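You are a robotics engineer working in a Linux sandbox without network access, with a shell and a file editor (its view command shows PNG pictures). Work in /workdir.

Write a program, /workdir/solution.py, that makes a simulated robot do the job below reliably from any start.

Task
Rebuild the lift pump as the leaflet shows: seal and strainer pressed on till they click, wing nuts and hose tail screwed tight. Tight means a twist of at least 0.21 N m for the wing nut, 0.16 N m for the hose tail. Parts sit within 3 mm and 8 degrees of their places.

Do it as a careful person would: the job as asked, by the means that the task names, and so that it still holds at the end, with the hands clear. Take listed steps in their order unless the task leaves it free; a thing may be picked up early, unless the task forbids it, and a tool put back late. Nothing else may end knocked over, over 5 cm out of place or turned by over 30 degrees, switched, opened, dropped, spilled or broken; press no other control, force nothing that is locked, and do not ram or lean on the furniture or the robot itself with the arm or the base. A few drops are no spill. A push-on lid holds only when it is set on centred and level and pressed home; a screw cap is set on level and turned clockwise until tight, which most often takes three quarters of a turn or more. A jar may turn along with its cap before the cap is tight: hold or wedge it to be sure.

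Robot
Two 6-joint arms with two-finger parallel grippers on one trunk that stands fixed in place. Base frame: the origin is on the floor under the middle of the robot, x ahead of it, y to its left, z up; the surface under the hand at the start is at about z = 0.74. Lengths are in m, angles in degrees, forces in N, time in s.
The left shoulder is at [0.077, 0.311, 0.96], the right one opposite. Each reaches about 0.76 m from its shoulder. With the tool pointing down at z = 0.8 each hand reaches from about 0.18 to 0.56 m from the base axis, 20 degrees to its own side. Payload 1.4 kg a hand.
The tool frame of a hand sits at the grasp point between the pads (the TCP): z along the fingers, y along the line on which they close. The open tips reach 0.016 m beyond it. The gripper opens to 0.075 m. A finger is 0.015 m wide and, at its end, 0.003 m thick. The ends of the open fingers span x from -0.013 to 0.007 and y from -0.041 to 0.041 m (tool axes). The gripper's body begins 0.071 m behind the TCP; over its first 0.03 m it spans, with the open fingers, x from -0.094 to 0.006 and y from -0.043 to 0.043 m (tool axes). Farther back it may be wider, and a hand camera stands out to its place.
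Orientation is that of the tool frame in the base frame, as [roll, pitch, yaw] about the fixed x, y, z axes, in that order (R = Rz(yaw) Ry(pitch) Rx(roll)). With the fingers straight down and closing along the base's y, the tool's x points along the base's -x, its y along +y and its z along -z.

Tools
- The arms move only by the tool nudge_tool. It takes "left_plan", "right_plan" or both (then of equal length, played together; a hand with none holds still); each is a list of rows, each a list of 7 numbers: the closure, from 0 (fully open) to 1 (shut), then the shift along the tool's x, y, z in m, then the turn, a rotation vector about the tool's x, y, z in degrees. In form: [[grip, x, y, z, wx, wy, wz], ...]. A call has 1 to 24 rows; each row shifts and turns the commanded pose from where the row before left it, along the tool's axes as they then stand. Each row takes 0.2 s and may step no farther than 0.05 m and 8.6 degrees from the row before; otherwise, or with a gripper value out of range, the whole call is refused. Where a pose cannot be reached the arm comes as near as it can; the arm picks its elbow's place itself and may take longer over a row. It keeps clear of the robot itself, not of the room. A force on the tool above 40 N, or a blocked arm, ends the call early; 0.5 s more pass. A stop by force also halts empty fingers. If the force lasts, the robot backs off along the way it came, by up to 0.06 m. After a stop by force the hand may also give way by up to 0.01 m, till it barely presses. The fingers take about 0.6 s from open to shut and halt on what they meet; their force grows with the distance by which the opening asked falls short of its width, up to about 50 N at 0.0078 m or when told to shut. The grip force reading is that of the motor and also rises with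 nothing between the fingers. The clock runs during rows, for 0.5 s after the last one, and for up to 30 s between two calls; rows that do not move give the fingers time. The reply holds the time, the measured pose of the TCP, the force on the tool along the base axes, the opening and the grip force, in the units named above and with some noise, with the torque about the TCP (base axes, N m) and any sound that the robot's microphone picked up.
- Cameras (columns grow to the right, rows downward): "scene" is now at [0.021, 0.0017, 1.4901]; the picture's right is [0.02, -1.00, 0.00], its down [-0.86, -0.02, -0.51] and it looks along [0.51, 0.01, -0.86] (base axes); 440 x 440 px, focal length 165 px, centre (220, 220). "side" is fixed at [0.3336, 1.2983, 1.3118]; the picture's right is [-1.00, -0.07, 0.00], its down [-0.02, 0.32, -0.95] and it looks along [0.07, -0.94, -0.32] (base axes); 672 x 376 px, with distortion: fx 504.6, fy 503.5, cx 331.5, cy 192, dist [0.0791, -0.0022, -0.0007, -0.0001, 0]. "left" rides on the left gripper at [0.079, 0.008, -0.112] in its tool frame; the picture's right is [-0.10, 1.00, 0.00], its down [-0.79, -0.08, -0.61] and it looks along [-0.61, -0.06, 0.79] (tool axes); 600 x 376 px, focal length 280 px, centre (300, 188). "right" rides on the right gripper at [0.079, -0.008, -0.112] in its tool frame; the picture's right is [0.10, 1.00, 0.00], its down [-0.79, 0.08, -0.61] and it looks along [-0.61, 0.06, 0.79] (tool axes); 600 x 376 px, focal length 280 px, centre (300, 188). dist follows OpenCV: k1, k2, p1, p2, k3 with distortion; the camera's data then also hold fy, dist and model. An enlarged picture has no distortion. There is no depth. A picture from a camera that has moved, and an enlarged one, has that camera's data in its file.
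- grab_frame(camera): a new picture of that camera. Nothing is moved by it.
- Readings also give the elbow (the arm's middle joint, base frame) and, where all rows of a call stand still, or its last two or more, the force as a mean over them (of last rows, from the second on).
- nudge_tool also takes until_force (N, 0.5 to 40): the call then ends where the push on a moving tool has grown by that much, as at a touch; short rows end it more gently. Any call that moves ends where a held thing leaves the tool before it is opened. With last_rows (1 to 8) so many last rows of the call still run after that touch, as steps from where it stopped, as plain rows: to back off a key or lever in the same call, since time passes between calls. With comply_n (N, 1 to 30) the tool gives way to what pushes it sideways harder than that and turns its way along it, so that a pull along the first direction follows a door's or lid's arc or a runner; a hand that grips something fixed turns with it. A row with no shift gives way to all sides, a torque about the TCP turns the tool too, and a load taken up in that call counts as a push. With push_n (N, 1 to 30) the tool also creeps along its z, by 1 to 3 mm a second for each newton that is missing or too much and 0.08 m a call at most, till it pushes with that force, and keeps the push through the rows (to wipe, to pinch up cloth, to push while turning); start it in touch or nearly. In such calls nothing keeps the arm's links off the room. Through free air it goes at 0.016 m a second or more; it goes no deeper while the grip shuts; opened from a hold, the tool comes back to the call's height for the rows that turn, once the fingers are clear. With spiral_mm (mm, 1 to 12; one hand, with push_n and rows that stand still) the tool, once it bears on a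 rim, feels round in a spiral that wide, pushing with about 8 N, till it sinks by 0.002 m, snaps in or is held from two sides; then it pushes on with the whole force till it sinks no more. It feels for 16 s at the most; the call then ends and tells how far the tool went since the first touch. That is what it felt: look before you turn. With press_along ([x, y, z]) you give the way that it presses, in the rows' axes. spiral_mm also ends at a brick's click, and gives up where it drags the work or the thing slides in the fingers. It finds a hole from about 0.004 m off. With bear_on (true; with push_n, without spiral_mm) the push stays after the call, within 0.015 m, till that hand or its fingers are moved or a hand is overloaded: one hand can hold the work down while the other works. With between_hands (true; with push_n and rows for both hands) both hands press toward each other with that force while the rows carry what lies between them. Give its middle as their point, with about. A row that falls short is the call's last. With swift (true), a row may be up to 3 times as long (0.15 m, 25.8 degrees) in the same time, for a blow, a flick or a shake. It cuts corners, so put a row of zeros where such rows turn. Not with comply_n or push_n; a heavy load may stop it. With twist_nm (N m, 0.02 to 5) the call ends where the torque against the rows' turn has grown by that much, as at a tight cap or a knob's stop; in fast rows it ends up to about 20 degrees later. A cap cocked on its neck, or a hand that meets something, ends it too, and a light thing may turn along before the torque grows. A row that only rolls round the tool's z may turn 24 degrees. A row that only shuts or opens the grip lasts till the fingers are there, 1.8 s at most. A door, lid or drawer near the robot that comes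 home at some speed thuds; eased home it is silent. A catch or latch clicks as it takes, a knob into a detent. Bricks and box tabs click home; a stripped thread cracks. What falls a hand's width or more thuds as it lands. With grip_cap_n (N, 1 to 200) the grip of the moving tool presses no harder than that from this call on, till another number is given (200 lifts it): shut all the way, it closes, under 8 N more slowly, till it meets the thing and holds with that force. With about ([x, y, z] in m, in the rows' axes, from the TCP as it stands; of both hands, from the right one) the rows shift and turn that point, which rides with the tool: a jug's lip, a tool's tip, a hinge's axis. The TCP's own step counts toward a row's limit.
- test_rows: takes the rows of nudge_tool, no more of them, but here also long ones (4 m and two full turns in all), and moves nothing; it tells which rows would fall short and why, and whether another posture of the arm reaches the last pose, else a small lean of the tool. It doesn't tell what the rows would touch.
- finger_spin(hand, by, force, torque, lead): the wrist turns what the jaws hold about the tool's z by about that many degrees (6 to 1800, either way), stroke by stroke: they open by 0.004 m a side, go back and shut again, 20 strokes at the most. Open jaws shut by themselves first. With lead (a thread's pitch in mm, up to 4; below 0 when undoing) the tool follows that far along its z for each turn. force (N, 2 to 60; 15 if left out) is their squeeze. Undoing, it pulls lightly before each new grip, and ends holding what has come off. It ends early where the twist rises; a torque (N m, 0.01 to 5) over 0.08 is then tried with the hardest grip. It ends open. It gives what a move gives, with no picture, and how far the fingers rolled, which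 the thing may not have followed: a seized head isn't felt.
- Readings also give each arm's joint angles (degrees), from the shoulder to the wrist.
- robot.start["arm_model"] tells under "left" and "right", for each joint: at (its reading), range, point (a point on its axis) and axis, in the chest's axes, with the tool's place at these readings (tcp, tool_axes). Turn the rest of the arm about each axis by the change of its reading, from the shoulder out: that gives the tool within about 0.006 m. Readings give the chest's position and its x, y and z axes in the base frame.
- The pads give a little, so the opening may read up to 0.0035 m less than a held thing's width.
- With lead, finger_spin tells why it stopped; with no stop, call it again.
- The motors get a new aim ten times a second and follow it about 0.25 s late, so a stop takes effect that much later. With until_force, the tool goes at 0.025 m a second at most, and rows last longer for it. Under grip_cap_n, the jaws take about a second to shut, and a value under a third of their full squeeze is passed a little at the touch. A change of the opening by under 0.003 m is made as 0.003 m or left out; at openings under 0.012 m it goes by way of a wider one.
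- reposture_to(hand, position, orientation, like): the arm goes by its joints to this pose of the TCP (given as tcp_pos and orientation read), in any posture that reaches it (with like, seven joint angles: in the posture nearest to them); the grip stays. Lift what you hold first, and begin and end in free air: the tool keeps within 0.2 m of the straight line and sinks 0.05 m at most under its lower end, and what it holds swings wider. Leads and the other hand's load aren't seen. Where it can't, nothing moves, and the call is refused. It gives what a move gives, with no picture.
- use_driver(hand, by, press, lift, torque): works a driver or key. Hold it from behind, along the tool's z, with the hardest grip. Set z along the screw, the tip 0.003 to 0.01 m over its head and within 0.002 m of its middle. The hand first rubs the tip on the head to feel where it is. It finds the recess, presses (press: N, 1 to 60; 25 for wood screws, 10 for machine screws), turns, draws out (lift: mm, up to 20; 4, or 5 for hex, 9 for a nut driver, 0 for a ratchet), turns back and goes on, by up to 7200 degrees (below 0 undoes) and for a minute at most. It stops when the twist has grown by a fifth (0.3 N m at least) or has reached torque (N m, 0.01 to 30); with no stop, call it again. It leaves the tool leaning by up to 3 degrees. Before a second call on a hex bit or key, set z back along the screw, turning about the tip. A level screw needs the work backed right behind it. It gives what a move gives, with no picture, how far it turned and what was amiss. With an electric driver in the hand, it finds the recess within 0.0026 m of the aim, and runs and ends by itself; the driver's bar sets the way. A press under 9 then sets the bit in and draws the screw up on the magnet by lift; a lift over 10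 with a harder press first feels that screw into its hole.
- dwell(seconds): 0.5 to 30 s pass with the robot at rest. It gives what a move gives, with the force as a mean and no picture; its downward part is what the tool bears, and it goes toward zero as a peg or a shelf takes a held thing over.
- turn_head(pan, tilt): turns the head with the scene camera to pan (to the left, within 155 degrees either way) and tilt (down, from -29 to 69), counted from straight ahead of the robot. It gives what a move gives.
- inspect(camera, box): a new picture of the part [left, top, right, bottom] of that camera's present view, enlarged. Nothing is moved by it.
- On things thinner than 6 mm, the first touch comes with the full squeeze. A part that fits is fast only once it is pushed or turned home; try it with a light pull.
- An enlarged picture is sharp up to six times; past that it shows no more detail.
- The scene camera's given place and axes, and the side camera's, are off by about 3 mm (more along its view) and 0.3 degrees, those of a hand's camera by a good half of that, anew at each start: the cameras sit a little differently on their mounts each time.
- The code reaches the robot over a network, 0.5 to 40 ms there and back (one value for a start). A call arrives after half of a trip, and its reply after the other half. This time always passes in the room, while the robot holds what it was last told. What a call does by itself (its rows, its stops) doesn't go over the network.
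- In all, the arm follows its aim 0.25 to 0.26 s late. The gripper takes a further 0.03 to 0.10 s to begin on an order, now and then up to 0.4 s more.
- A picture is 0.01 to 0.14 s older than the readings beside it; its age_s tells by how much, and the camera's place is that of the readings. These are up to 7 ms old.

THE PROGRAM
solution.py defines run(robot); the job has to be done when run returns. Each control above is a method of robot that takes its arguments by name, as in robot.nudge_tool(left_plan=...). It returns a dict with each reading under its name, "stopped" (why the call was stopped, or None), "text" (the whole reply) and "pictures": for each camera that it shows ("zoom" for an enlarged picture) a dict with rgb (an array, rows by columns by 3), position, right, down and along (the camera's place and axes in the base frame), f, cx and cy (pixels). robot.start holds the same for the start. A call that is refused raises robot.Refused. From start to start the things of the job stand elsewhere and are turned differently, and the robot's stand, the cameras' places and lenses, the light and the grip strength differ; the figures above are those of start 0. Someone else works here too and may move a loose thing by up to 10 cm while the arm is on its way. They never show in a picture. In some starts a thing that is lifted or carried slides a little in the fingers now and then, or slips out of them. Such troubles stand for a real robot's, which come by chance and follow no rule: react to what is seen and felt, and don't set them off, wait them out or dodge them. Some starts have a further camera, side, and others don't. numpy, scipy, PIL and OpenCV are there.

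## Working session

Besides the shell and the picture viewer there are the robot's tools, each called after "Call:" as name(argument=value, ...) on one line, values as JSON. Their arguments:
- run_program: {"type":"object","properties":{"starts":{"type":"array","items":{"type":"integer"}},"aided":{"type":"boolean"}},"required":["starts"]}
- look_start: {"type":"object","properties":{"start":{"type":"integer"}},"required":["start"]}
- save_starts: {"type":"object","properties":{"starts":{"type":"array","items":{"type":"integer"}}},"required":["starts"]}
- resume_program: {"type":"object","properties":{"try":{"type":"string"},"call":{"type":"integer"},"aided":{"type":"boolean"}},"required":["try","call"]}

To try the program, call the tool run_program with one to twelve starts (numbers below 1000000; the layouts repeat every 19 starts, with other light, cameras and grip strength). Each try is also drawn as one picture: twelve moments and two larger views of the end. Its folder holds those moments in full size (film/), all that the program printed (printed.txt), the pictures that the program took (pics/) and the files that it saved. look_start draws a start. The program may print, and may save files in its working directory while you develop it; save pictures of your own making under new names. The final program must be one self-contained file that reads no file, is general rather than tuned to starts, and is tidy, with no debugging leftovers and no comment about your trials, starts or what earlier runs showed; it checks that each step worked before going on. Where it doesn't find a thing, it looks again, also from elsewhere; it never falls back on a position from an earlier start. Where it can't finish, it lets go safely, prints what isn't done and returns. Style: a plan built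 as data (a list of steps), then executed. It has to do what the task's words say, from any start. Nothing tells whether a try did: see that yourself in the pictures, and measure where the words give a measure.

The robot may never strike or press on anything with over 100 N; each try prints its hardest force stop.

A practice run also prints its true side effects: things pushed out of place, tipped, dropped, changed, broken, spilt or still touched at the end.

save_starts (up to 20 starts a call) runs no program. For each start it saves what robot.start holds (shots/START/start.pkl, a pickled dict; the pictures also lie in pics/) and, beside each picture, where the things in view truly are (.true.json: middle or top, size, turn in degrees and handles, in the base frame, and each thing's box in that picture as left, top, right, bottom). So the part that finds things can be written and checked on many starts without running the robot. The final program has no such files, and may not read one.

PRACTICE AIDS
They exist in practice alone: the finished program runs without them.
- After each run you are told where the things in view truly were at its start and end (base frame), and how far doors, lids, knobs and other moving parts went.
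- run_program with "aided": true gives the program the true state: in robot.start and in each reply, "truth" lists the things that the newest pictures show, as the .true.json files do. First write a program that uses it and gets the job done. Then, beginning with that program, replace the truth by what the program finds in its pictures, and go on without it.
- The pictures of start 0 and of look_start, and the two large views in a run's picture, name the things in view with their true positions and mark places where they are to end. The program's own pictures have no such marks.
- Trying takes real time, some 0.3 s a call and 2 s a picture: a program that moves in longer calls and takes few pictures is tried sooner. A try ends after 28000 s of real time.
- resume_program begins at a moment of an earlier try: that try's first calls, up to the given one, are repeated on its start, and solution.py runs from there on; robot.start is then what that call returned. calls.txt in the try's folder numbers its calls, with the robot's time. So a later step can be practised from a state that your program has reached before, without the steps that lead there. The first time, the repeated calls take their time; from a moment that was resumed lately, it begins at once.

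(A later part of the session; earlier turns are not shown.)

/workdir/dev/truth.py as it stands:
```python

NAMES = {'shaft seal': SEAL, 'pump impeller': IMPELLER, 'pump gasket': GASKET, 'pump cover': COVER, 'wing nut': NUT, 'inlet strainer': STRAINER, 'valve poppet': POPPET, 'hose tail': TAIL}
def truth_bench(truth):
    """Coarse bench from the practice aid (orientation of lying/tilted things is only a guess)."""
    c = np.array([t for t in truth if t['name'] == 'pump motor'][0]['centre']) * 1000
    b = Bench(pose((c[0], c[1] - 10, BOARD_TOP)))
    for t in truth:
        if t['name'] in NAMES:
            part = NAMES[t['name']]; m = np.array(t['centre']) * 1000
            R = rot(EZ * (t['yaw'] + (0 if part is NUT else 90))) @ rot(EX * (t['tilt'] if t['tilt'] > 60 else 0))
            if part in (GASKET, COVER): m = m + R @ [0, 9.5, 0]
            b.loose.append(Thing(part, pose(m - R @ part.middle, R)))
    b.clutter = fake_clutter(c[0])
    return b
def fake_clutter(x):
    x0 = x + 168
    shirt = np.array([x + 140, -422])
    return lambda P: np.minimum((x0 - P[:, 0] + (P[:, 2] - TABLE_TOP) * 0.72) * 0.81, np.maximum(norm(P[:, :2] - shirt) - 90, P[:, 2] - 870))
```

```bash
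cd /workdir/runs/017_start6; cut -c1-200 log.txt
```

```text
[273 249.3  110]    first off [-0.84 -0.02  0.24  0.29 -0.38  0.11] lag [-0.1   1.36 -0.71  0.91  0.13 -0.01] F [-3.3, -3.5, 0.2] [0.02, -0.05, 0.04] open 28.4
[274 252.2  114]    back off [-2.93  1.07  1.08 -0.4  -0.42  0.24] lag [-0.32  0.54 -0.65  0.28 -0.52 -0.27] F [-0.5, -0.6, 0.4] [-0.01, -0.03, -0.02] open 40.5
[275 252.2  115]   nut [-0.06 -0.09  6.8   0.12  0.22 33.73] 0.4506559993411636 o001_nut ([395.0, -24.0, 846.0], -146.0, 0)
[276 256.2  141]    turned 0 off [ 1.51 -3.48 -0.73 -0.21 -0.05 -0.16] lag [ 0.14  0.13 -0.39  0.23 -0.27  0.17] F [-4.7, -4.3, 0.2] [-0.04, -0.04, 0.06] open 28.8
[277 259.6  147]    back off [-2.92  2.95  0.38 -0.07 -0.2   0.44] lag [-0.36  0.24 -0.31  0.23 -0.11 -0.11] F [4.3, 2.6, 0.2] [-0.03, 0.01, 0.02] open 39.8
[278 263.5  167]    turned 1 off [ 1.31 -2.98 -0.41  0.12  0.17 -0.16] lag [ 0.23  0.15 -0.36  0.24  0.13  0.27] F [1.7, 1.5, 0.0] [0.02, -0.1, 0.11] open 28.8
[279 266.4  171]    back off [-3.21  1.05  0.44 -0.4  -0.43  0.14] lag [-0.35  0.57 -0.85  0.49 -0.52 -0.39] F [-1.2, -2.4, 1.0] [-0.02, 0.0, 0.02] open 39.8
[280 270.4  190]    turned 2 off [ 1.11 -2.59 -0.18  0.06 -0.09  0.09] lag [ 0.09  0.33 -0.6   0.5  -0.09  0.38] F [-0.5, -2.0, 0.3] [0.0, 0.01, 0.09] open 28.8
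[281 273.7  196]    back off [-2.71  1.65  0.55 -0.45  0.01  0.14] lag [-0.27  0.02  0.1  -0.3  -0.28 -0.32] F [-1.2, -1.3, 0.5] [-0.02, -0.03, -0.03] open 39.8
[282 277.7  215]    turned 3 off [ 1.53 -3.39 -1.44 -0.13  0.01  0.04] lag [ 0.18  0.1  -0.51  0.45 -0.18  0.41] F [1.8, 1.1, -0.6] [-0.06, -0.08, 0.08] open 28.8
[283 280.4  218]    back off [-2.71  1.45  0.79 -0.07 -0.2   0.24] lag [-0.19  0.45 -0.57  0.29 -0.12 -0.13] F [-6.6, -3.8, 0.1] [-0.01, -0.06, -0.07] open 39.8
[284 280.4  218]   nut [-0.26 -0.33  4.77  0.2   0.14 34.91] 0.43298824835620786 o002_nut ([395.0, -24.0, 844.0], -145.0, 0)
[285 284.6  237]    turned 4 off [ 0.82 -3.39 -0.11 -0.08 -0.07  0.07] lag [ 0.11  0.39 -0.7   0.43 -0.18  0.37] F [-3.9, -4.7, -0.4] [0.04, -0.01, 0.09] open 28.8
[286 288.0  243]    back off [-2.89  0.44  0.33  0.04 -0.01  0.06] lag [-0.02  0.53 -0.81  0.38  0.09 -0.14] F [-1.7, 0.0, 0.6] [-0.08, -0.04, -0.06] open 39.8
[287 292.1  263]    turned 5 off [ 0.54 -2.49 -0.19  0.01  0.33 -0.21] lag [ 0.13  0.03 -0.1  -0.13  0.15  0.11] F [-5.2, -4.2, 0.0] [0.07, -0.14, 0.06] open 28.8
[288 295.6  268]    back off [-1.69  1.63 -0.56 -0.12 -0.12  0.06] lag [-0.12  0.08 -0.25  0.28 -0.11 -0.24] F [4.8, 5.6, 0.2] [-0.09, -0.02, -0.08] open 39.8
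[289 299.5  288]    turned 6 off [ 0.26 -3.01 -2.95 -0.07  0.28  0.09] lag [ 0.11  0.01 -0.71  0.56  0.04  0.4 ] F [-5.2, -5.9, 0.9] [0.11, -0.06, 0.06] open 28.8
[290 303.3  297]    back off [-3.49  1.84  0.27 -0.32 -0.02  0.42] lag [-0.32  0.21 -0.27 -0.07 -0.19 -0.09] F [3.7, 2.4, -0.9] [0.03, 0.06, -0.03] open 39.8
[291 307.4  317]    turned 7 off [ 0.24 -2.7  -0.53  0.39  0.12 -0.21] lag [ 0.19  0.51 -0.99  0.7   0.31  0.17] F [-3.9, -3.8, 0.0] [-0.01, -0.07, 0.1] open 28.8
[292 311.3  326]    back off [-1.89  1.43  0.1  -0.1   0.01  0.19] lag [-0.07  0.08 -0.1  -0.    0.   -0.07] F [4.1, 4.0, -0.3] [-0.1, 0.03, -0.05] open 39.8
[293 311.3  326]   nut [-0.01 -0.14  2.91  0.15  0.11 35.52] 0.44259556998380734 o003_nut ([395.0, -24.0, 842.0], -145.0, 0)
[294 315.3  348]    turned 8 off [ 0.75 -2.8  -0.7   0.12  0.17 -0.06] lag [ 0.17  0.21 -0.53  0.36  0.12  0.31] F [-0.1, 0.2, 1.3] [0.1, 0.0, 0.11] open 28.8
[295 318.2  356]    back off [-2.47  1.23 -0.86 -0.04 -0.06  0.36] lag [-0.1   0.24 -0.6   0.39 -0.    0.08] F [1.0, 0.5, 1.0] [-0.03, 0.0, -0.03] open 39.8
[296 322.4  377]    turned 9 off [ 1.54 -3.91 -0.16  0.26  0.15  0.06] lag [ 0.39  0.39 -0.71  0.55  0.21  0.66] F [-0.6, 0.0, -0.4] [-0.07, 0.02, 0.04] open 28.8
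[297 325.5  386]    back off [-3.37  0.43  0.28 -0.12 -0.12  0.16] lag [-0.13  0.6  -0.94  0.42 -0.11 -0.16] F [-0.7, -1.2, -0.2] [-0.02, -0.05, -0.03] open 39.8
[298 329.6  407]    turned 10 off [ 1.05 -2.82 -0.24  0.36 -0.01  0.32] lag [ 0.23  0.52 -0.94  0.87  0.19  0.75] F [1.9, 1.0, 0.4] [0.02, 0.03, 0.07] open 28.8
[299 332.6  414]    back off [-3.27  0.33  0.11 -0.39 -0.08  0.02] lag [-0.19  0.39 -0.63  0.17 -0.29 -0.36] F [-1.4, -0.9, -1.0] [-0.04, -0.05, -0.03] open 39.8
[300 332.6  415]   nut [-0.46 -0.37  1.27  0.28 -0.   36.28] 0.4227162000737243 o004_nut ([395.0, -24.0, 841.0], 36.0, 0)
[302 340.8  458]    turned 11 off [ 1.26 -3.32 -0.6   0.12  0.18  0.54] lag [ 0.26  0.25 -0.57  0.54  0.11  1.02] F [-2.8, -2.6, 0.0] [0.01, -0.02, 0.14] open 29.0
[303 343.7  463]    back off [-1.87  1.22 -0.37 -0.15  0.09  0.12] lag [-0.04 -0.01 -0.06 -0.04  0.01 -0.11] F [4.6, 4.4, 1.3] [-0.09, 0.01, -0.08] open 40.0
[304 343.7  464]   nut [-0.22 -0.21  0.35  0.28 -0.01 38.85] 0.3974967361054206 o005_nut ([395.0, -24.0, 840.0], -141.0, 0)
[305 348.4  478]    <nudge_tool {'twist_nm': 0.15}> stopped=stopped in row 8 (right hand): the held thing left the tool; the commanded pose is now the measured one stopped in row 8 (right hand): the h
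[305 348.4  478]    turned 12 off [  2.14  -5.08  -2.74   0.53  -0.35 129.11] lag [0. 0. 0. 0. 0. 0.] F [-0.7, 0.2, -0.3] [-0.04, 0.01, 0.03] open 12.5
[305 348.4  478] CHECKPOINT snug call 305
[306 349.1  480]    gripped off [  2.24  -5.18  -2.64   0.53  -0.35 129.11] lag [ 0.02  0.    0.02 -0.03  0.    0.02] F [-0.1, 0.4, 1.8] [0.0, 0.01, -0.01] open 12.5
[307 350.3  485]    torque 0.1 off [-0.12  0.1  -0.   -0.    0.   -0.01] lag [-0.02  0.01 -0.01  0.01  0.12  0.52] F [-0.1, -1.2, 0.4] [0.0, 0.03, 0.03] open 12.5
[308 351.4  489]    torque 0.1 off [-0.39  0.44 -0.02 -0.    0.    0.04] lag [-0.08 -0.   -0.   -0.    0.13  0.55] F [-0.6, 0.7, -0.9] [0.0, 0.0, 0.03] open 12.5
[309 351.4  490] ([395.0, -24.0, 840.0], -125.0, 0) [-90.0]
[310 352.6  495]    torque 0.2 off [-0.76  0.77 -0.04 -0.01  0.   -0.24] lag [-0.25 -0.07  0.16 -0.05  0.    0.63] F [0.7, 0.5, 0.1] [-0.06, -0.01, 0.04] open 12.5
[311 353.7  500]    torque 0.2 off [-0.4   0.47 -0.05  0.03  0.09 -0.79] lag [-0.14 -0.04  0.04  0.03  0.23  0.64] F [0.6, 0.8, 0.1] [0.0, -0.05, 0.03] open 12.5
[312 353.7  500] ([395.0, -24.0, 840.0], -126.0, 0) [-90.0]
[313 354.8  505]    torque 0.3 off [-0.68  0.56 -0.1   0.12  0.06 -1.72] lag [-0.32 -0.    0.03  0.17  0.08  0.53] F [1.0, 1.0, -0.5] [-0.07, 0.0, 0.05] open 12.5
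[314 356.0  510]    torque 0.3 off [-0.47  0.4  -0.19  0.13  0.04 -2.78] lag [-0.28  0.04 -0.11  0.23  0.15  0.63] F [-1.0, -0.1, -0.6] [0.01, 0.0, 0.06] open 12.5
[315 356.0  510] ([395.0, -24.0, 840.0], -128.0, 0) [-90.0]
[316 357.1  515]    torque 0.4 off [-0.83  0.2  -0.44  0.37  0.16 -4.06] lag [-0.36  0.11 -0.18  0.38  0.27  0.76] F [1.1, 0.5, -0.5] [-0.02, -0.03, 0.09] open 12.5
[317 358.2  520]    torque 0.4 off [-0.74  0.12 -0.44  0.5   0.2  -5.66] lag [-0.29  0.12 -0.2   0.37  0.3   0.66] F [0.5, 1.9, 0.1] [-0.06, -0.05, 0.04] open 12.5
[318 358.2  520] ([395.0, -24.0, 840.0], -131.0, 0) [-90.0]
[319 359.4  525]    torque 0.5 off [-0.91  0.01 -0.69  0.84  0.26 -7.58] lag [-0.38  0.26 -0.44  0.69  0.4   0.79] F [0.9, 2.3, 0.6] [-0.05, -0.08, 0.06] open 12.5
[320 360.5  530]    torque 0.5 off [-0.94 -0.02 -0.68  1.01  0.37 -9.62] lag [-0.34  0.14 -0.24  0.4   0.42  0.76] F [1.0, 2.3, 0.5] [-0.14, 0.01, 0.06] open 12.5
[321 360.5  531] ([395.0, -24.0, 840.0], -134.0, 0) [-90.0]
[322 361.7  535]    torque 0.6 off [ -0.86  -0.26  -0.78   1.37   0.59 -12.21] lag [-0.38  0.15 -0.24  0.47  0.57  0.77] F [0.5, 1.8, 1.1] [-0.05, 0.0, 0.08] open 12.5
[323 362.8  540]    torque 0.6 off [ -0.79  -0.28  -0.49   1.43   0.62 -14.68] lag [-0.47  0.14 -0.18  0.35  0.33  0.88] F [3.2, 4.1, 0.1] [-0.04, 0.01, 0.07] open 12.5
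[324 362.8  541] ([395.0, -24.0, 840.0], -139.0, 0) [-90.0]
[325 364.1  546]    torque 0.8 off [ -0.62  -0.82  -0.5    1.91   1.17 -18.26] lag [-0.41  0.14 -0.23  0.43  0.9   0.91] F [1.2, 3.8, 0.1] [-0.08, -0.03, 0.08] open 13.0
[326 365.2  551]    torque 0.8 off [ -0.86  -1.06  -0.9    1.89   1.55 -22.16] lag [-0.56 -0.03 -0.06  0.19  0.5   0.61] F [-1.7, 0.6, 1.2] [-0.07, -0.06, 0.1] open 13.0
[327 365.2  552] ([395.0, -24.0, 840.0], -140.0, 0) [-90.0]
[328 366.3  557]    torque 1.0 off [ -1.31  -1.5   -0.71   2.     2.2  -27.08] lag [-0.63 -0.09  0.21 -0.12  0.72  0.73] F [-0.1, 2.5, -0.6] [-0.11, -0.02, 0.06] open 13.2
[329 367.5  561]    torque 1.0 off [ -1.54  -1.83  -0.63   2.3    3.01 -32.34] lag [-0.5   0.05 -0.13  0.14  1.01  0.48] F [-0.4, 1.3, -0.3] [-0.07, -0.09, 0.08] open 13.2
[330 367.5  562] ([395.0, -24.0, 840.0], -140.0, 0) [-90.0]
[331 368.6  566]    torque 1.3 off [ -1.74  -2.1   -0.65   2.63   4.23 -39.65] lag [-0.64 -0.08  0.19 -0.22  1.26  0.17] F [-0.7, 1.9, -0.3] [-0.07, -0.04, 0.05] open 13.2
[332 369.8  570]    torque 1.3 off [ -1.92  -2.03  -0.28   3.02   5.44 -46.9 ] lag [-0.65  0.03 -0.06 -0.14  1.33  0.25] F [-1.4, 2.0, -0.1] [-0.05, -0.04, 0.03] open 13.2
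[333 369.8  571] ([395.0, -24.0, 840.0], -140.0, 0) [-90.0]
[334 371.1  576]    torque 1.6 off [ -2.04  -1.97  -0.33   3.3    6.72 -55.11] lag [-0.94  0.02 -0.   -0.38  1.41  1.  ] F [-2.4, 2.0, 0.4] [-0.13, -0.12, 0.2] open 13.2
[335 372.2  581]    torque 1.6 off [ -2.46  -1.7   -0.16   3.53   8.   -62.8 ] lag [-0.96  0.04 -0.09 -0.46  1.63  1.47] F [-2.7, 1.9, 0.0] [-0.16, -0.15, 0.22] open 13.4
[336 372.2  581] ([395.0, -24.0, 840.0], -151.0, 0) [-90.0]
```

```bash
cd /workdir; ls; ls dev runs; wc -l dev/*.py; cat build.sh
```

```text
all_truth.txt
build.sh
cal8.pkl
cal8b.pkl
dev
dq_left.pkl
dq_right.pkl
par.pkl
parts_T.pkl
pics
runs
shots
solution.py
start0
t1.py
t10.py
t11.py
t12.py
t13.py
t14.py
t15.py
t16.py
t17.py
t18.py
t19.py
t2.py
t20.py
t21.py
t22.py
t23.py
t24.py
t25.py
t26.py
t27.py
t28.py
t3.py
t4.py
t5.py
t6.py
t7.py
t8.py
t9.py
tcn.pkl
dev:
arm.py
base0.py
dog.py
e1.py
e2.py
e3.py
e4.py
e5.py
e6.py
find.py
geo.py
harness.py
job.py
kin.py
kin_old.py
m_parts.py
m_pump.py
models.py
mont.py
off.py
off_old.py
plan.py
truth.py
vis.py
vis_old.py
x1.py
x2.py
x3.py
x4.py
x5.py
x6.py
x7.py
xlib.py

runs:
002_start0
003_start0
004_start0
005_start16
006_start0
007_start0
007_start19
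007_start8
008_start0
009_start6
010_start6
011_start6
012_start6
013_start6
014_start6
015_start6
016_start6
017_start6
   197 dev/arm.py
   101 dev/base0.py
     9 dev/dog.py
    14 dev/e1.py
    10 dev/e2.py
    31 dev/e3.py
    30 dev/e4.py
    54 dev/e5.py
    52 dev/e6.py
    40 dev/find.py
   228 dev/geo.py
    94 dev/harness.py
   101 dev/job.py
    77 dev/kin.py
    67 dev/kin_old.py
    42 dev/m_parts.py
    29 dev/m_pump.py
   144 dev/models.py
    14 dev/mont.py
    65 dev/off.py
    67 dev/off_old.py
   146 dev/plan.py
    18 dev/truth.py
   143 dev/vis.py
   133 dev/vis_old.py
    35 dev/x1.py
    71 dev/x2.py
    41 dev/x3.py
    35 dev/x4.py
    15 dev/x5.py
    30 dev/x6.py
    32 dev/x7.py
    68 dev/xlib.py
  2233 total
#!/bin/bash
# usage: build.sh experiment [checkpoint.pkl]  (dev build with harness)
cd /workdir/dev; cat geo.py vis.py kin.py models.py arm.py plan.py find.py job.py truth.py dog.py harness.py > ../solution.py
if [ -n "$2" ]; then python3 -c "
import base64,zlib,pickle
b=open('/workdir/$2','rb').read(); print('BLOB = %r' % base64.b64encode(zlib.compress(b)))
import sys; print('resume at call', pickle.loads(b)['calls'], file=sys.stderr)" >> ../solution.py; else echo "BLOB = None" >> ../solution.py; fi
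cat xlib.py $1.py >> ../solution.py
python3 -c "import ast;ast.parse(open('/workdir/solution.py').read())"
```

```bash
cd /workdir/dev; cat geo.py vis.py kin.py
```

```text
import copy
import functools

import cv2
import numpy as np
from scipy.spatial import ConvexHull
from scipy.spatial.transform import Rotation

EX, EY, EZ = np.eye(3)


# ---------------------------------------------------------------- poses (mm, degrees)

def rot(vec):
    """Rotation matrix of a rotation vector in degrees."""
    return cv2.Rodrigues(np.radians(np.asarray(vec, float)))[0]


def rotvec(R):
    return np.degrees(Rotation.from_matrix(R).as_rotvec())


def pose(p=(0, 0, 0), R=None):
    T = np.eye(4)
    T[:3, 3] = p
    if R is not None:
        T[:3, :3] = R
    return T


def spin(angle):
    return pose(R=rot(EZ * angle))


def inv(T):
    return pose(-T[:3, :3].T @ T[:3, 3], T[:3, :3].T)


def apply(T, P):
    return np.asarray(P, float) @ T[:3, :3].T + T[:3, 3]


def shifted(T, d):
    return pose(T[:3, 3] + d, T[:3, :3])


def moved(T, d):
    """T shifted by d[:3] and turned by d[3:] about its own origin, both along the outer axes."""
    return pose(T[:3, 3] + d[:3], rot(d[3:]) @ T[:3, :3])


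def gap(A, B):
    """The d for which moved(A, d) is B."""
    return np.r_[B[:3, 3] - A[:3, 3], rotvec(B[:3, :3] @ A[:3, :3].T)]


def norm(v):
    return np.linalg.norm(v, axis=-1)


def unit(v):
    return v / np.maximum(norm(v), 1e-12)[..., None]


def wrap(angle, period=360.0):
    return (angle + period / 2) % period - period / 2


def polar(r, angle, z=0.0):
    return np.array([r * np.cos(np.radians(angle)), r * np.sin(np.radians(angle)), z])


def bearing(v):
    return np.degrees(np.arctan2(v[1], v[0]))


def angle_between(a, b):
    return np.degrees(np.arccos(np.clip(unit(a) @ unit(b), -1, 1)))


def upright(T):
    """T with the smallest turn that sets its z axis vertical."""
    z = T[:3, 2]
    return pose(T[:3, 3], rot(unit(np.cross(z, EZ) + 1e-9 * EX) * angle_between(z, EZ)) @ T[:3, :3])


# ---------------------------------------------------------------- solids

class Lathe:
    """Solid of revolution about a vertical axis; the profile (r, z) runs anticlockwise."""

    def __init__(self, profile, at=(0, 0), rings=None):
        self.a = np.array(profile, float)
        self.b = np.roll(self.a, -1, 0)
        self.at = np.array([at[0], at[1], 0.0])
        self.rings = range(len(self.a)) if rings is None else rings

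    def edges(self, eye, step):
        """Points and tangents along the rims and along the outline seen from eye."""
        e = eye - self.at
        P, D = [], []
        for r, z in self.a[list(self.rings)]:
            if r > 0:
                t = np.linspace(0, 2 * np.pi, max(12, int(2 * np.pi * r / step)), endpoint=False)
                P.append(np.c_[r * np.cos(t), r * np.sin(t), z + 0 * t])
                D.append(np.c_[-np.sin(t), np.cos(t), 0 * t])
        for (r0, z0), (r1, z1) in zip(self.a, self.b):
            if z1 - z0 > 0.9 and max(r0, r1) > 0:
                c = (r0 + (r1 - r0) / (z1 - z0) * (e[2] - z0)) / max(np.hypot(e[0], e[1]), 1e-6)
                n = max(1, int((z1 - z0) / step))
                s = (np.arange(n)[:, None] + 0.5) / n
                for side in (-1, 1) if abs(c) < 1 else ():
                    t = bearing(e) + side * np.degrees(np.arccos(c))
                    p, q = polar(r0, t, z0), polar(r1, t, z1)
                    P.append(p + s * (q - p))
                    D.append(np.tile(unit(q - p), (n, 1)))
        if not P:
            return np.zeros((0, 3)), np.zeros((0, 3))
        return np.vstack(P) + self.at, np.vstack(D)

    def blocks(self, P, U, near):
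        """Whether the rays from P along U meet the surface beyond the distance near."""
        P = P - self.at
        hit = np.zeros(len(P), bool)
        uu, pu, pp = (U[:, :2] ** 2).sum(1), (P[:, :2] * U[:, :2]).sum(1), (P[:, :2] ** 2).sum(1)
        with np.errstate(all='ignore'):
            for (r0, z0), (r1, z1) in zip(self.a, self.b):
                if abs(z1 - z0) < 1e-6:
                    t = (z0 - P[:, 2]) / U[:, 2]
                    r = np.sqrt(pp + 2 * t * pu + t * t * uu)
                    hit |= (t > near) & (r >= min(r0, r1)) & (r <= max(r0, r1))
                elif max(r0, r1) > 0:
                    k = (r1 - r0) / (z1 - z0)
                    m, n = r0 + k * (P[:, 2] - z0), k * U[:, 2]
                    A, B = uu - n * n, pu - m * n
                    root = np.sqrt(B * B - A * (pp - m * m))
                    for t in ((-B - root) / A, (-B + root) / A):
                        z = P[:, 2] + t * U[:, 2]
                        hit |= (t > near) & (z >= min(z0, z1)) & (z <= max(z0, z1))
        return hit

    def distance(self, P):
        """Signed distance, below zero inside."""
        Q = np.c_[norm(P[:, :2] - self.at[:2]) + 1e-9, P[:, 2]][:, None] - self.a
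        d = self.b - self.a
        s = np.clip((Q * d).sum(2) / (d * d).sum(1), 0, 1)
        on_axis = (self.a[:, 0] == 0) & (self.b[:, 0] == 0)
        dist = norm(Q - s[..., None] * d)[:, ~on_axis].min(1)
        crosses = (Q[..., 1] >= 0) != (Q[..., 1] >= d[:, 1])
        right = (Q[..., 0] * d[:, 1] - Q[..., 1] * d[:, 0]) * d[:, 1] < 0
        return np.where((crosses & right).sum(1) % 2, -dist, dist)


class Wire:
    """A line through some corners, which hides nothing."""

    def __init__(self, corners):
        self.corners = np.array(corners, float)
        self.lines = [(i, i + 1) for i in range(len(corners) - 1)]

    def edges(self, eye, step):
        P, D = [np.zeros((0, 3))], [np.zeros((0, 3))]
        for i, j in self.lines:
            p, q = self.corners[i], self.corners[j]
            n = int(norm(q - p) / step + 0.4)
            P.append(p + (np.arange(n)[:, None] + 0.5) / max(n, 1) * (q - p))
            D.append(np.tile(unit(q - p), (n, 1)))
        return np.vstack(P), np.vstack(D)

    def blocks(self, P, U, near):
        return np.zeros(len(P), bool)

    def distance(self, P):
        return np.full(len(P), np.inf)


class Convex(Wire):
    """Convex hull of some corners."""

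    def __init__(self, corners, drawn=True):
        super().__init__(corners)
        hull = ConvexHull(self.corners)
        self.planes = np.unique(hull.equations.round(6), axis=0)
        self.lines = sorted({tuple(sorted(set(hull.simplices[i]) & set(hull.simplices[j])))
                             for i, near in enumerate(hull.neighbors) for j in near
                             if drawn and hull.equations[i, :3] @ hull.equations[j, :3] < 0.97})

    def blocks(self, P, U, near):
        height, rate = P @ self.planes[:, :3].T + self.planes[:, 3], U @ self.planes[:, :3].T
        t = -height / np.where(np.abs(rate) < 1e-9, 1e-9, rate)
        enter = np.where(rate <= -1e-9, t, near).max(1)
        return np.where(rate > -1e-9, t, np.inf).min(1) > np.maximum(enter, near)

    def distance(self, P):
        return (P @ self.planes[:, :3].T + self.planes[:, 3]).max(1)


def box(xs, ys, zs, turn=0.0, drawn=True):
    return Convex(apply(spin(turn), [(x, y, z) for x in xs for y in ys for z in zs]), drawn)


def tube(inner, outer, z0, z1, at=(0, 0)):
    return Lathe([(inner, z0), (outer, z0), (outer, z1), (inner, z1)], at)


class Shape:
    """A union of solids."""

    def __init__(self, *solids):
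        self.solids = solids

    def distance(self, P):
        return np.min([s.distance(P) for s in self.solids], 0)

    def hides(self, P, eye):
        U = unit(eye - P)
        return np.any([s.blocks(P, U, 0.25) for s in self.solids], 0)

    def visible_edges(self, eye, step, wanted=None):
        found = [s.edges(eye, step) for s in self.solids]
        P, D = np.vstack([p for p, _ in found]), np.vstack([d for _, d in found])
        owner = np.repeat(np.arange(len(found)), [len(p) for p, _ in found])
        keep = np.ones(len(P), bool) if wanted is None else wanted(P)
        keep[keep] = ~self.hides(P[keep], eye)
        for i, s in enumerate(self.solids):
            others = keep & (owner != i)
            keep[others] = s.distance(P[others]) > 0.05
        return P[keep], D[keep]


# ---------------------------------------------------------------- pictures and model fitting

class Picture:
    """An image with its pinhole model; at is the camera's pose in the frame that is worked in."""

    def __init__(self, shot, at):
        self.f, self.c, self.at = shot['f'], np.array([shot['cx'], shot['cy']]) - 0.5, at
        self.size = np.array(shot['rgb'].shape[1::-1])
        self.smooth = cv2.GaussianBlur(shot['rgb'].astype(np.float32), (0, 0), 0.8)

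    def placed(self, at):
        twin = copy.copy(self)
        twin.at = at
        return twin

    def local(self, X):
        return (X - self.at[:3, 3]) @ self.at[:3, :3]

    def project(self, X):
        X = self.local(X)
        return self.f * X[..., :2] / np.maximum(X[..., 2:], 1.0) + self.c

    def ray(self, uv):
        return np.r_[(uv - self.c) / self.f, 1] @ self.at[:3, :3].T

    def contains(self, X, margin=3):
        uv = self.project(X)
        return (self.local(X)[..., 2] > 30) & np.all((uv > margin) & (uv < self.size - 1 - margin), -1)

    def sample(self, uv):
        uv = uv.astype(np.float32)
        return cv2.remap(self.smooth, uv[..., 0], uv[..., 1], cv2.INTER_LINEAR, borderMode=cv2.BORDER_REPLICATE)

    def outline(self, shape, T, others=(), spacing=7):
        """The shape's visible edge points (own frame) and their normals in the image."""
        eye = (inv(T) @ self.at)[:3, 3]
        P, D = shape.visible_edges(eye, max(0.4, spacing * norm(eye) / self.f), lambda P: self.contains(apply(T, P)))
        for other, To in others:
            free = ~other.hides(apply(inv(To) @ T, P), (inv(To) @ self.at)[:3, 3])
            P, D = P[free], D[free]
        t = unit(self.project(apply(T, P + 0.01 * D)) - self.project(apply(T, P)))
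        return P, t[:, ::-1] * [-1, 1]

    def edges_near(self, uv, n, reach):
        """Offsets along the normals n, and strengths, of the three best edges within reach."""
        s = np.arange(-reach - 2, reach + 3)
        line = uv[:, None] + s[:, None] * n[:, None]
        side = 1.5 * (n[:, ::-1] * [-1, 1])[:, None]
        colour = (self.sample(line) + self.sample(line + side) + self.sample(line - side)) / 3
        slope = norm(colour[:, 2:] - colour[:, :-2]) / 2
        a, b, c = slope[:, :-2], slope[:, 1:-1], slope[:, 2:]
        peak = np.where((b > a) & (b >= c), b, 0)
        offset = s[2:-2] + 0.5 * (a - c) / np.minimum(a - 2 * b + c, -1e-6)
        best = np.argsort(-peak * np.exp(-0.5 * (s[2:-2] / reach) ** 2), 1)[:, :3]
        level = np.take_along_axis(norm(colour[:, 2:-2]), best, 1)
        return np.take_along_axis(offset, best, 1), np.take_along_axis(peak, best, 1) / (1.5 + 0.012 * level)

    def responses(self, shrink):
        """Edge response of the shrunken image across eight directions."""
        small = cv2.resize(self.smooth, None, fx=1 / shrink, fy=1 / shrink, interpolation=cv2.INTER_AREA)
        small = np.log(cv2.GaussianBlur(small, (0, 0), 0.7) + 25)
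        gy, gx = np.gradient(small, axis=(0, 1))
        xx, xy, yy = (gx * gx).sum(2), (gx * gy).sum(2), (gy * gy).sum(2)
        maps = []
        for a in np.arange(8) * np.pi / 8:
            across = xx * np.cos(a) ** 2 + 2 * xy * np.cos(a) * np.sin(a) + yy * np.sin(a) ** 2
            m = np.maximum(across / (xx + yy + 1e-9) - 0.4, 0) ** 2 / 0.36 * np.tanh(np.sqrt(xx + yy) / 0.07)
            maps.append(cv2.GaussianBlur(m, (0, 0), 0.8))
        maps = np.array(maps)
        return maps - maps.mean(0)


def search(picture, shape, guesses, reach, others=(), shrink=3):
    """Slide each guessed pose over the picture by up to reach pixels; (score, pose, guess), best first."""
    r = int(reach / shrink) + 1
    maps = np.pad(picture.responses(shrink), ((0, 0), (r + 1, r + 1), (r + 1, r + 1)))
    windows = np.lib.stride_tricks.sliding_window_view(maps, (2 * r + 1, 2 * r + 1), (1, 2))
    found = []
    for T in guesses:
        P, n = picture.outline(shape, T, others, spacing=3 * shrink)
        if len(P) < 8:
            continue
        uv = np.round((picture.project(apply(T, P)) + 0.5) / shrink - 0.5).astype(int) + 1
        direction = np.round(np.arctan2(n[:, 1], n[:, 0]) / (np.pi / 8)).astype(int) % 8
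        score = windows[direction, uv[:, 1], uv[:, 0]].sum(0) / (len(P) + 10)
        v, u = np.unravel_index(score.argmax(), score.shape)
        centre = picture.project(apply(T, P.mean(0)))
        a, b = picture.ray(centre), picture.ray(centre + shrink * np.array([u - r, v - r]))
        swing = moved(picture.at, np.r_[0, 0, 0, unit(np.cross(a, b)) * angle_between(a, b)]) @ inv(picture.at)
        found.append((score[v, u], swing @ T, T))
    return sorted(found, key=lambda x: -x[0])


class Fit:
    """Result of fit(): the pose, what the pictures tell about it, and how well they agree."""

    def __init__(self, T, info, share, count):
        self.T, self.info, self.share, self.count = T, info, share, count


def fit(pictures, shape, T, mean, cov, others=(), reaches=(12, 8, 5, 3, 3)):
    """Pose of shape from its edges in the pictures, from T on, under a Gaussian prior."""
    prior = np.linalg.inv(cov)
    info, share, count = np.zeros((6, 6)), 0.0, 0
    for reach in reaches:
        seen = []
        for picture in pictures:
            P, n = picture.outline(shape, T, others)
            if len(P):
                uv = picture.project(apply(T, P))
                offset, strength = picture.edges_near(uv, n, reach)
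                seen.append((picture, P, n, (uv * n).sum(1)[:, None] + offset, strength))
        count = sum(len(s[1]) for s in seen)
        if count < 12:
            return Fit(mean, np.zeros((6, 6)), 0.0, count)
        for width in np.array([0.6, 0.45, 0.33, 0.25]) * reach:
            info, pull, agree = np.zeros((6, 6)), np.zeros(6), 0.0
            for picture, P, n, target, strength in seen:
                X = apply(T, P)
                miss = target - (picture.project(X) * n).sum(1)[:, None]
                weight = np.tanh(strength / 2) ** 2 / (1 + (miss / width) ** 2) ** 2
                best = weight.argmax(1)[:, None]
                miss, weight = np.take_along_axis(miss, best, 1)[:, 0], np.take_along_axis(weight, best, 1)[:, 0]
                C = picture.local(X)
                g = (picture.f / C[:, 2:] * np.c_[n, -(n * C[:, :2]).sum(1) / C[:, 2]]) @ picture.at[:3, :3].T
                J = np.c_[g, np.radians(np.cross(X - T[:3, 3], g))]
                trust = 1 / (1.0 + len(P) / 100)
                info += trust * (J.T * weight) @ J
                pull += trust * (J.T * weight) @ miss
                agree += weight.sum()
            T = moved(T, np.linalg.solve(info + prior, pull + prior @ gap(T, mean)))
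            share = agree / count
    return Fit(T, info, share, count)


def spread(shift, turn, R=np.eye(3)):
    """Covariance of a pose from standard deviations along and about the axes R."""
    cov = np.zeros((6, 6))
    cov[:3, :3] = R @ np.diag(np.square(np.ones(3) * shift)) @ R.T
    cov[3:, 3:] = R @ np.diag(np.square(np.ones(3) * turn)) @ R.T
    return cov


# ---------------------------------------------------------------- arm kinematics

JOINTS = [0, 1, 3, 4, 5, 6]


def camera_pose(shot):
    axes = np.stack([shot['right'], shot['down'], shot['along']], 1)
    return pose(np.array(shot['position']) * 1000, Rotation.from_matrix(axes).as_matrix())


def read_pose(reply, hand):
    R = Rotation.from_euler('xyz', reply[hand + '_orientation'], degrees=True).as_matrix()
    return pose(np.array(reply[hand + '_tcp_pos']) * 1000, R)


def tool_pose(p, yaw, tilt):
    """Fingers down, leaning by tilt toward the bearing yaw, the camera behind them."""
    return pose(p, rot(EZ * yaw) @ rot(-EY * tilt) @ np.diag([-1.0, 1.0, -1.0]))


class Chain:
    """Kinematics of an arm: a turret, three joints in its plane (as complex numbers), wrist yaw and roll."""

    def __init__(self, start, hand):
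        model = start['arm_model'][hand]
        home = np.array(model['at'])[JOINTS]
        points, axes = np.array(model['point'])[JOINTS] * 1000, np.array(model['axis'])[JOINTS]
        self.low, self.high = np.array(model['range'])[JOINTS].T
        self.base = pose(np.array(start['chest position']) * 1000, np.array(start['chest axes']).T) @ pose(points[0])
        wrist = points[5] + axes[5] * ((points[4] - points[5]) @ axes[5])
        x, _, z = apply(spin(-home[0] * axes[0, 2]), np.array([*points[1:4], wrist]) - points[0]).T
        self.shoulder = x[0] + 1j * z[0]
        self.bones = np.diff(x + 1j * z) * np.exp(1j * np.radians(np.cumsum(home[1:4])))
        self.wrist = np.array(model['tool_axes']) @ (wrist - np.array(model['tcp']) * 1000)

    def knuckles(self, q):
        bones = self.bones * np.exp(-1j * np.radians(np.cumsum(q[1:4])))
        return self.shoulder + np.r_[0, np.cumsum(bones)]

    def forward(self, q):
        wrist = self.knuckles(q)[3]
        R = rot(EY * sum(q[1:4])) @ rot(EX * (q[4] - 90)) @ rot(EZ * q[5])
        return self.base @ spin(q[0]) @ pose((wrist.real, 0, wrist.imag), R) @ pose(-self.wrist)

    def inverse(self, T):
        """Joint angles for one pose or an array of poses; NaN where out of reach."""
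        T = inv(self.base) @ T @ pose(self.wrist)
        turret = np.arctan2(T[..., 1, 3], T[..., 0, 3])
        c, s = np.cos(turret)[..., None], np.sin(turret)[..., None]
        X, Y, Z = c * T[..., 0, :] + s * T[..., 1, :], c * T[..., 1, :] - s * T[..., 0, :], T[..., 2, :]
        pitch = np.arctan2(X[..., 2], Z[..., 2]) % (2 * np.pi)
        span = X[..., 3] + 1j * Z[..., 3] - self.shoulder - self.bones[2] * np.exp(-1j * pitch)
        a, b = self.bones[:2]
        with np.errstate(invalid='ignore'):
            upper = np.angle(span) + np.arccos((abs(span) ** 2 + abs(a) ** 2 - abs(b) ** 2) / (2 * abs(span) * abs(a)))
            fore = np.angle(span - abs(a) * np.exp(1j * upper))
            first, second = np.angle(a) - upper, np.angle(b) - fore
            return np.degrees(np.stack([turret, first, second - first, pitch - second,
                                        np.arccos(Y[..., 2]), np.arctan2(Y[..., 0], Y[..., 1])], -1))

    def leeway(self, q):
        """Degrees to the nearest joint limit, the stretched elbow included."""
        stretched = np.degrees(np.angle(self.bones[1] / self.bones[0]))
        room = np.minimum(q - self.low, self.high - q).min(-1)
        return np.nan_to_num(np.minimum(room, (q[..., 2] - stretched - 15) / 2), nan=-99)

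    def load(self, q):
        """Rough torques of gravity about the joints, in N m."""
        T = inv(self.base @ spin(q[0])) @ self.forward(q)
        r = self.knuckles(q).real
        hand = apply(T, (-35, 0, -100))
        masses, reach = np.array([1.5, 1.0, 0.85, 0.75]), np.r_[(r[:-1] + r[1:]) / 2, hand[0]]
        torque = 0.75 * np.cross(hand - (r[3], 0, hand[2]), -EZ)
        return 0.00981 * np.r_[0, [masses[i:] @ (reach[i:] - r[i]) for i in range(3)],
                               torque @ rot(EY * sum(q[1:4]))[:, 0], torque @ T[:3, 2]]
```

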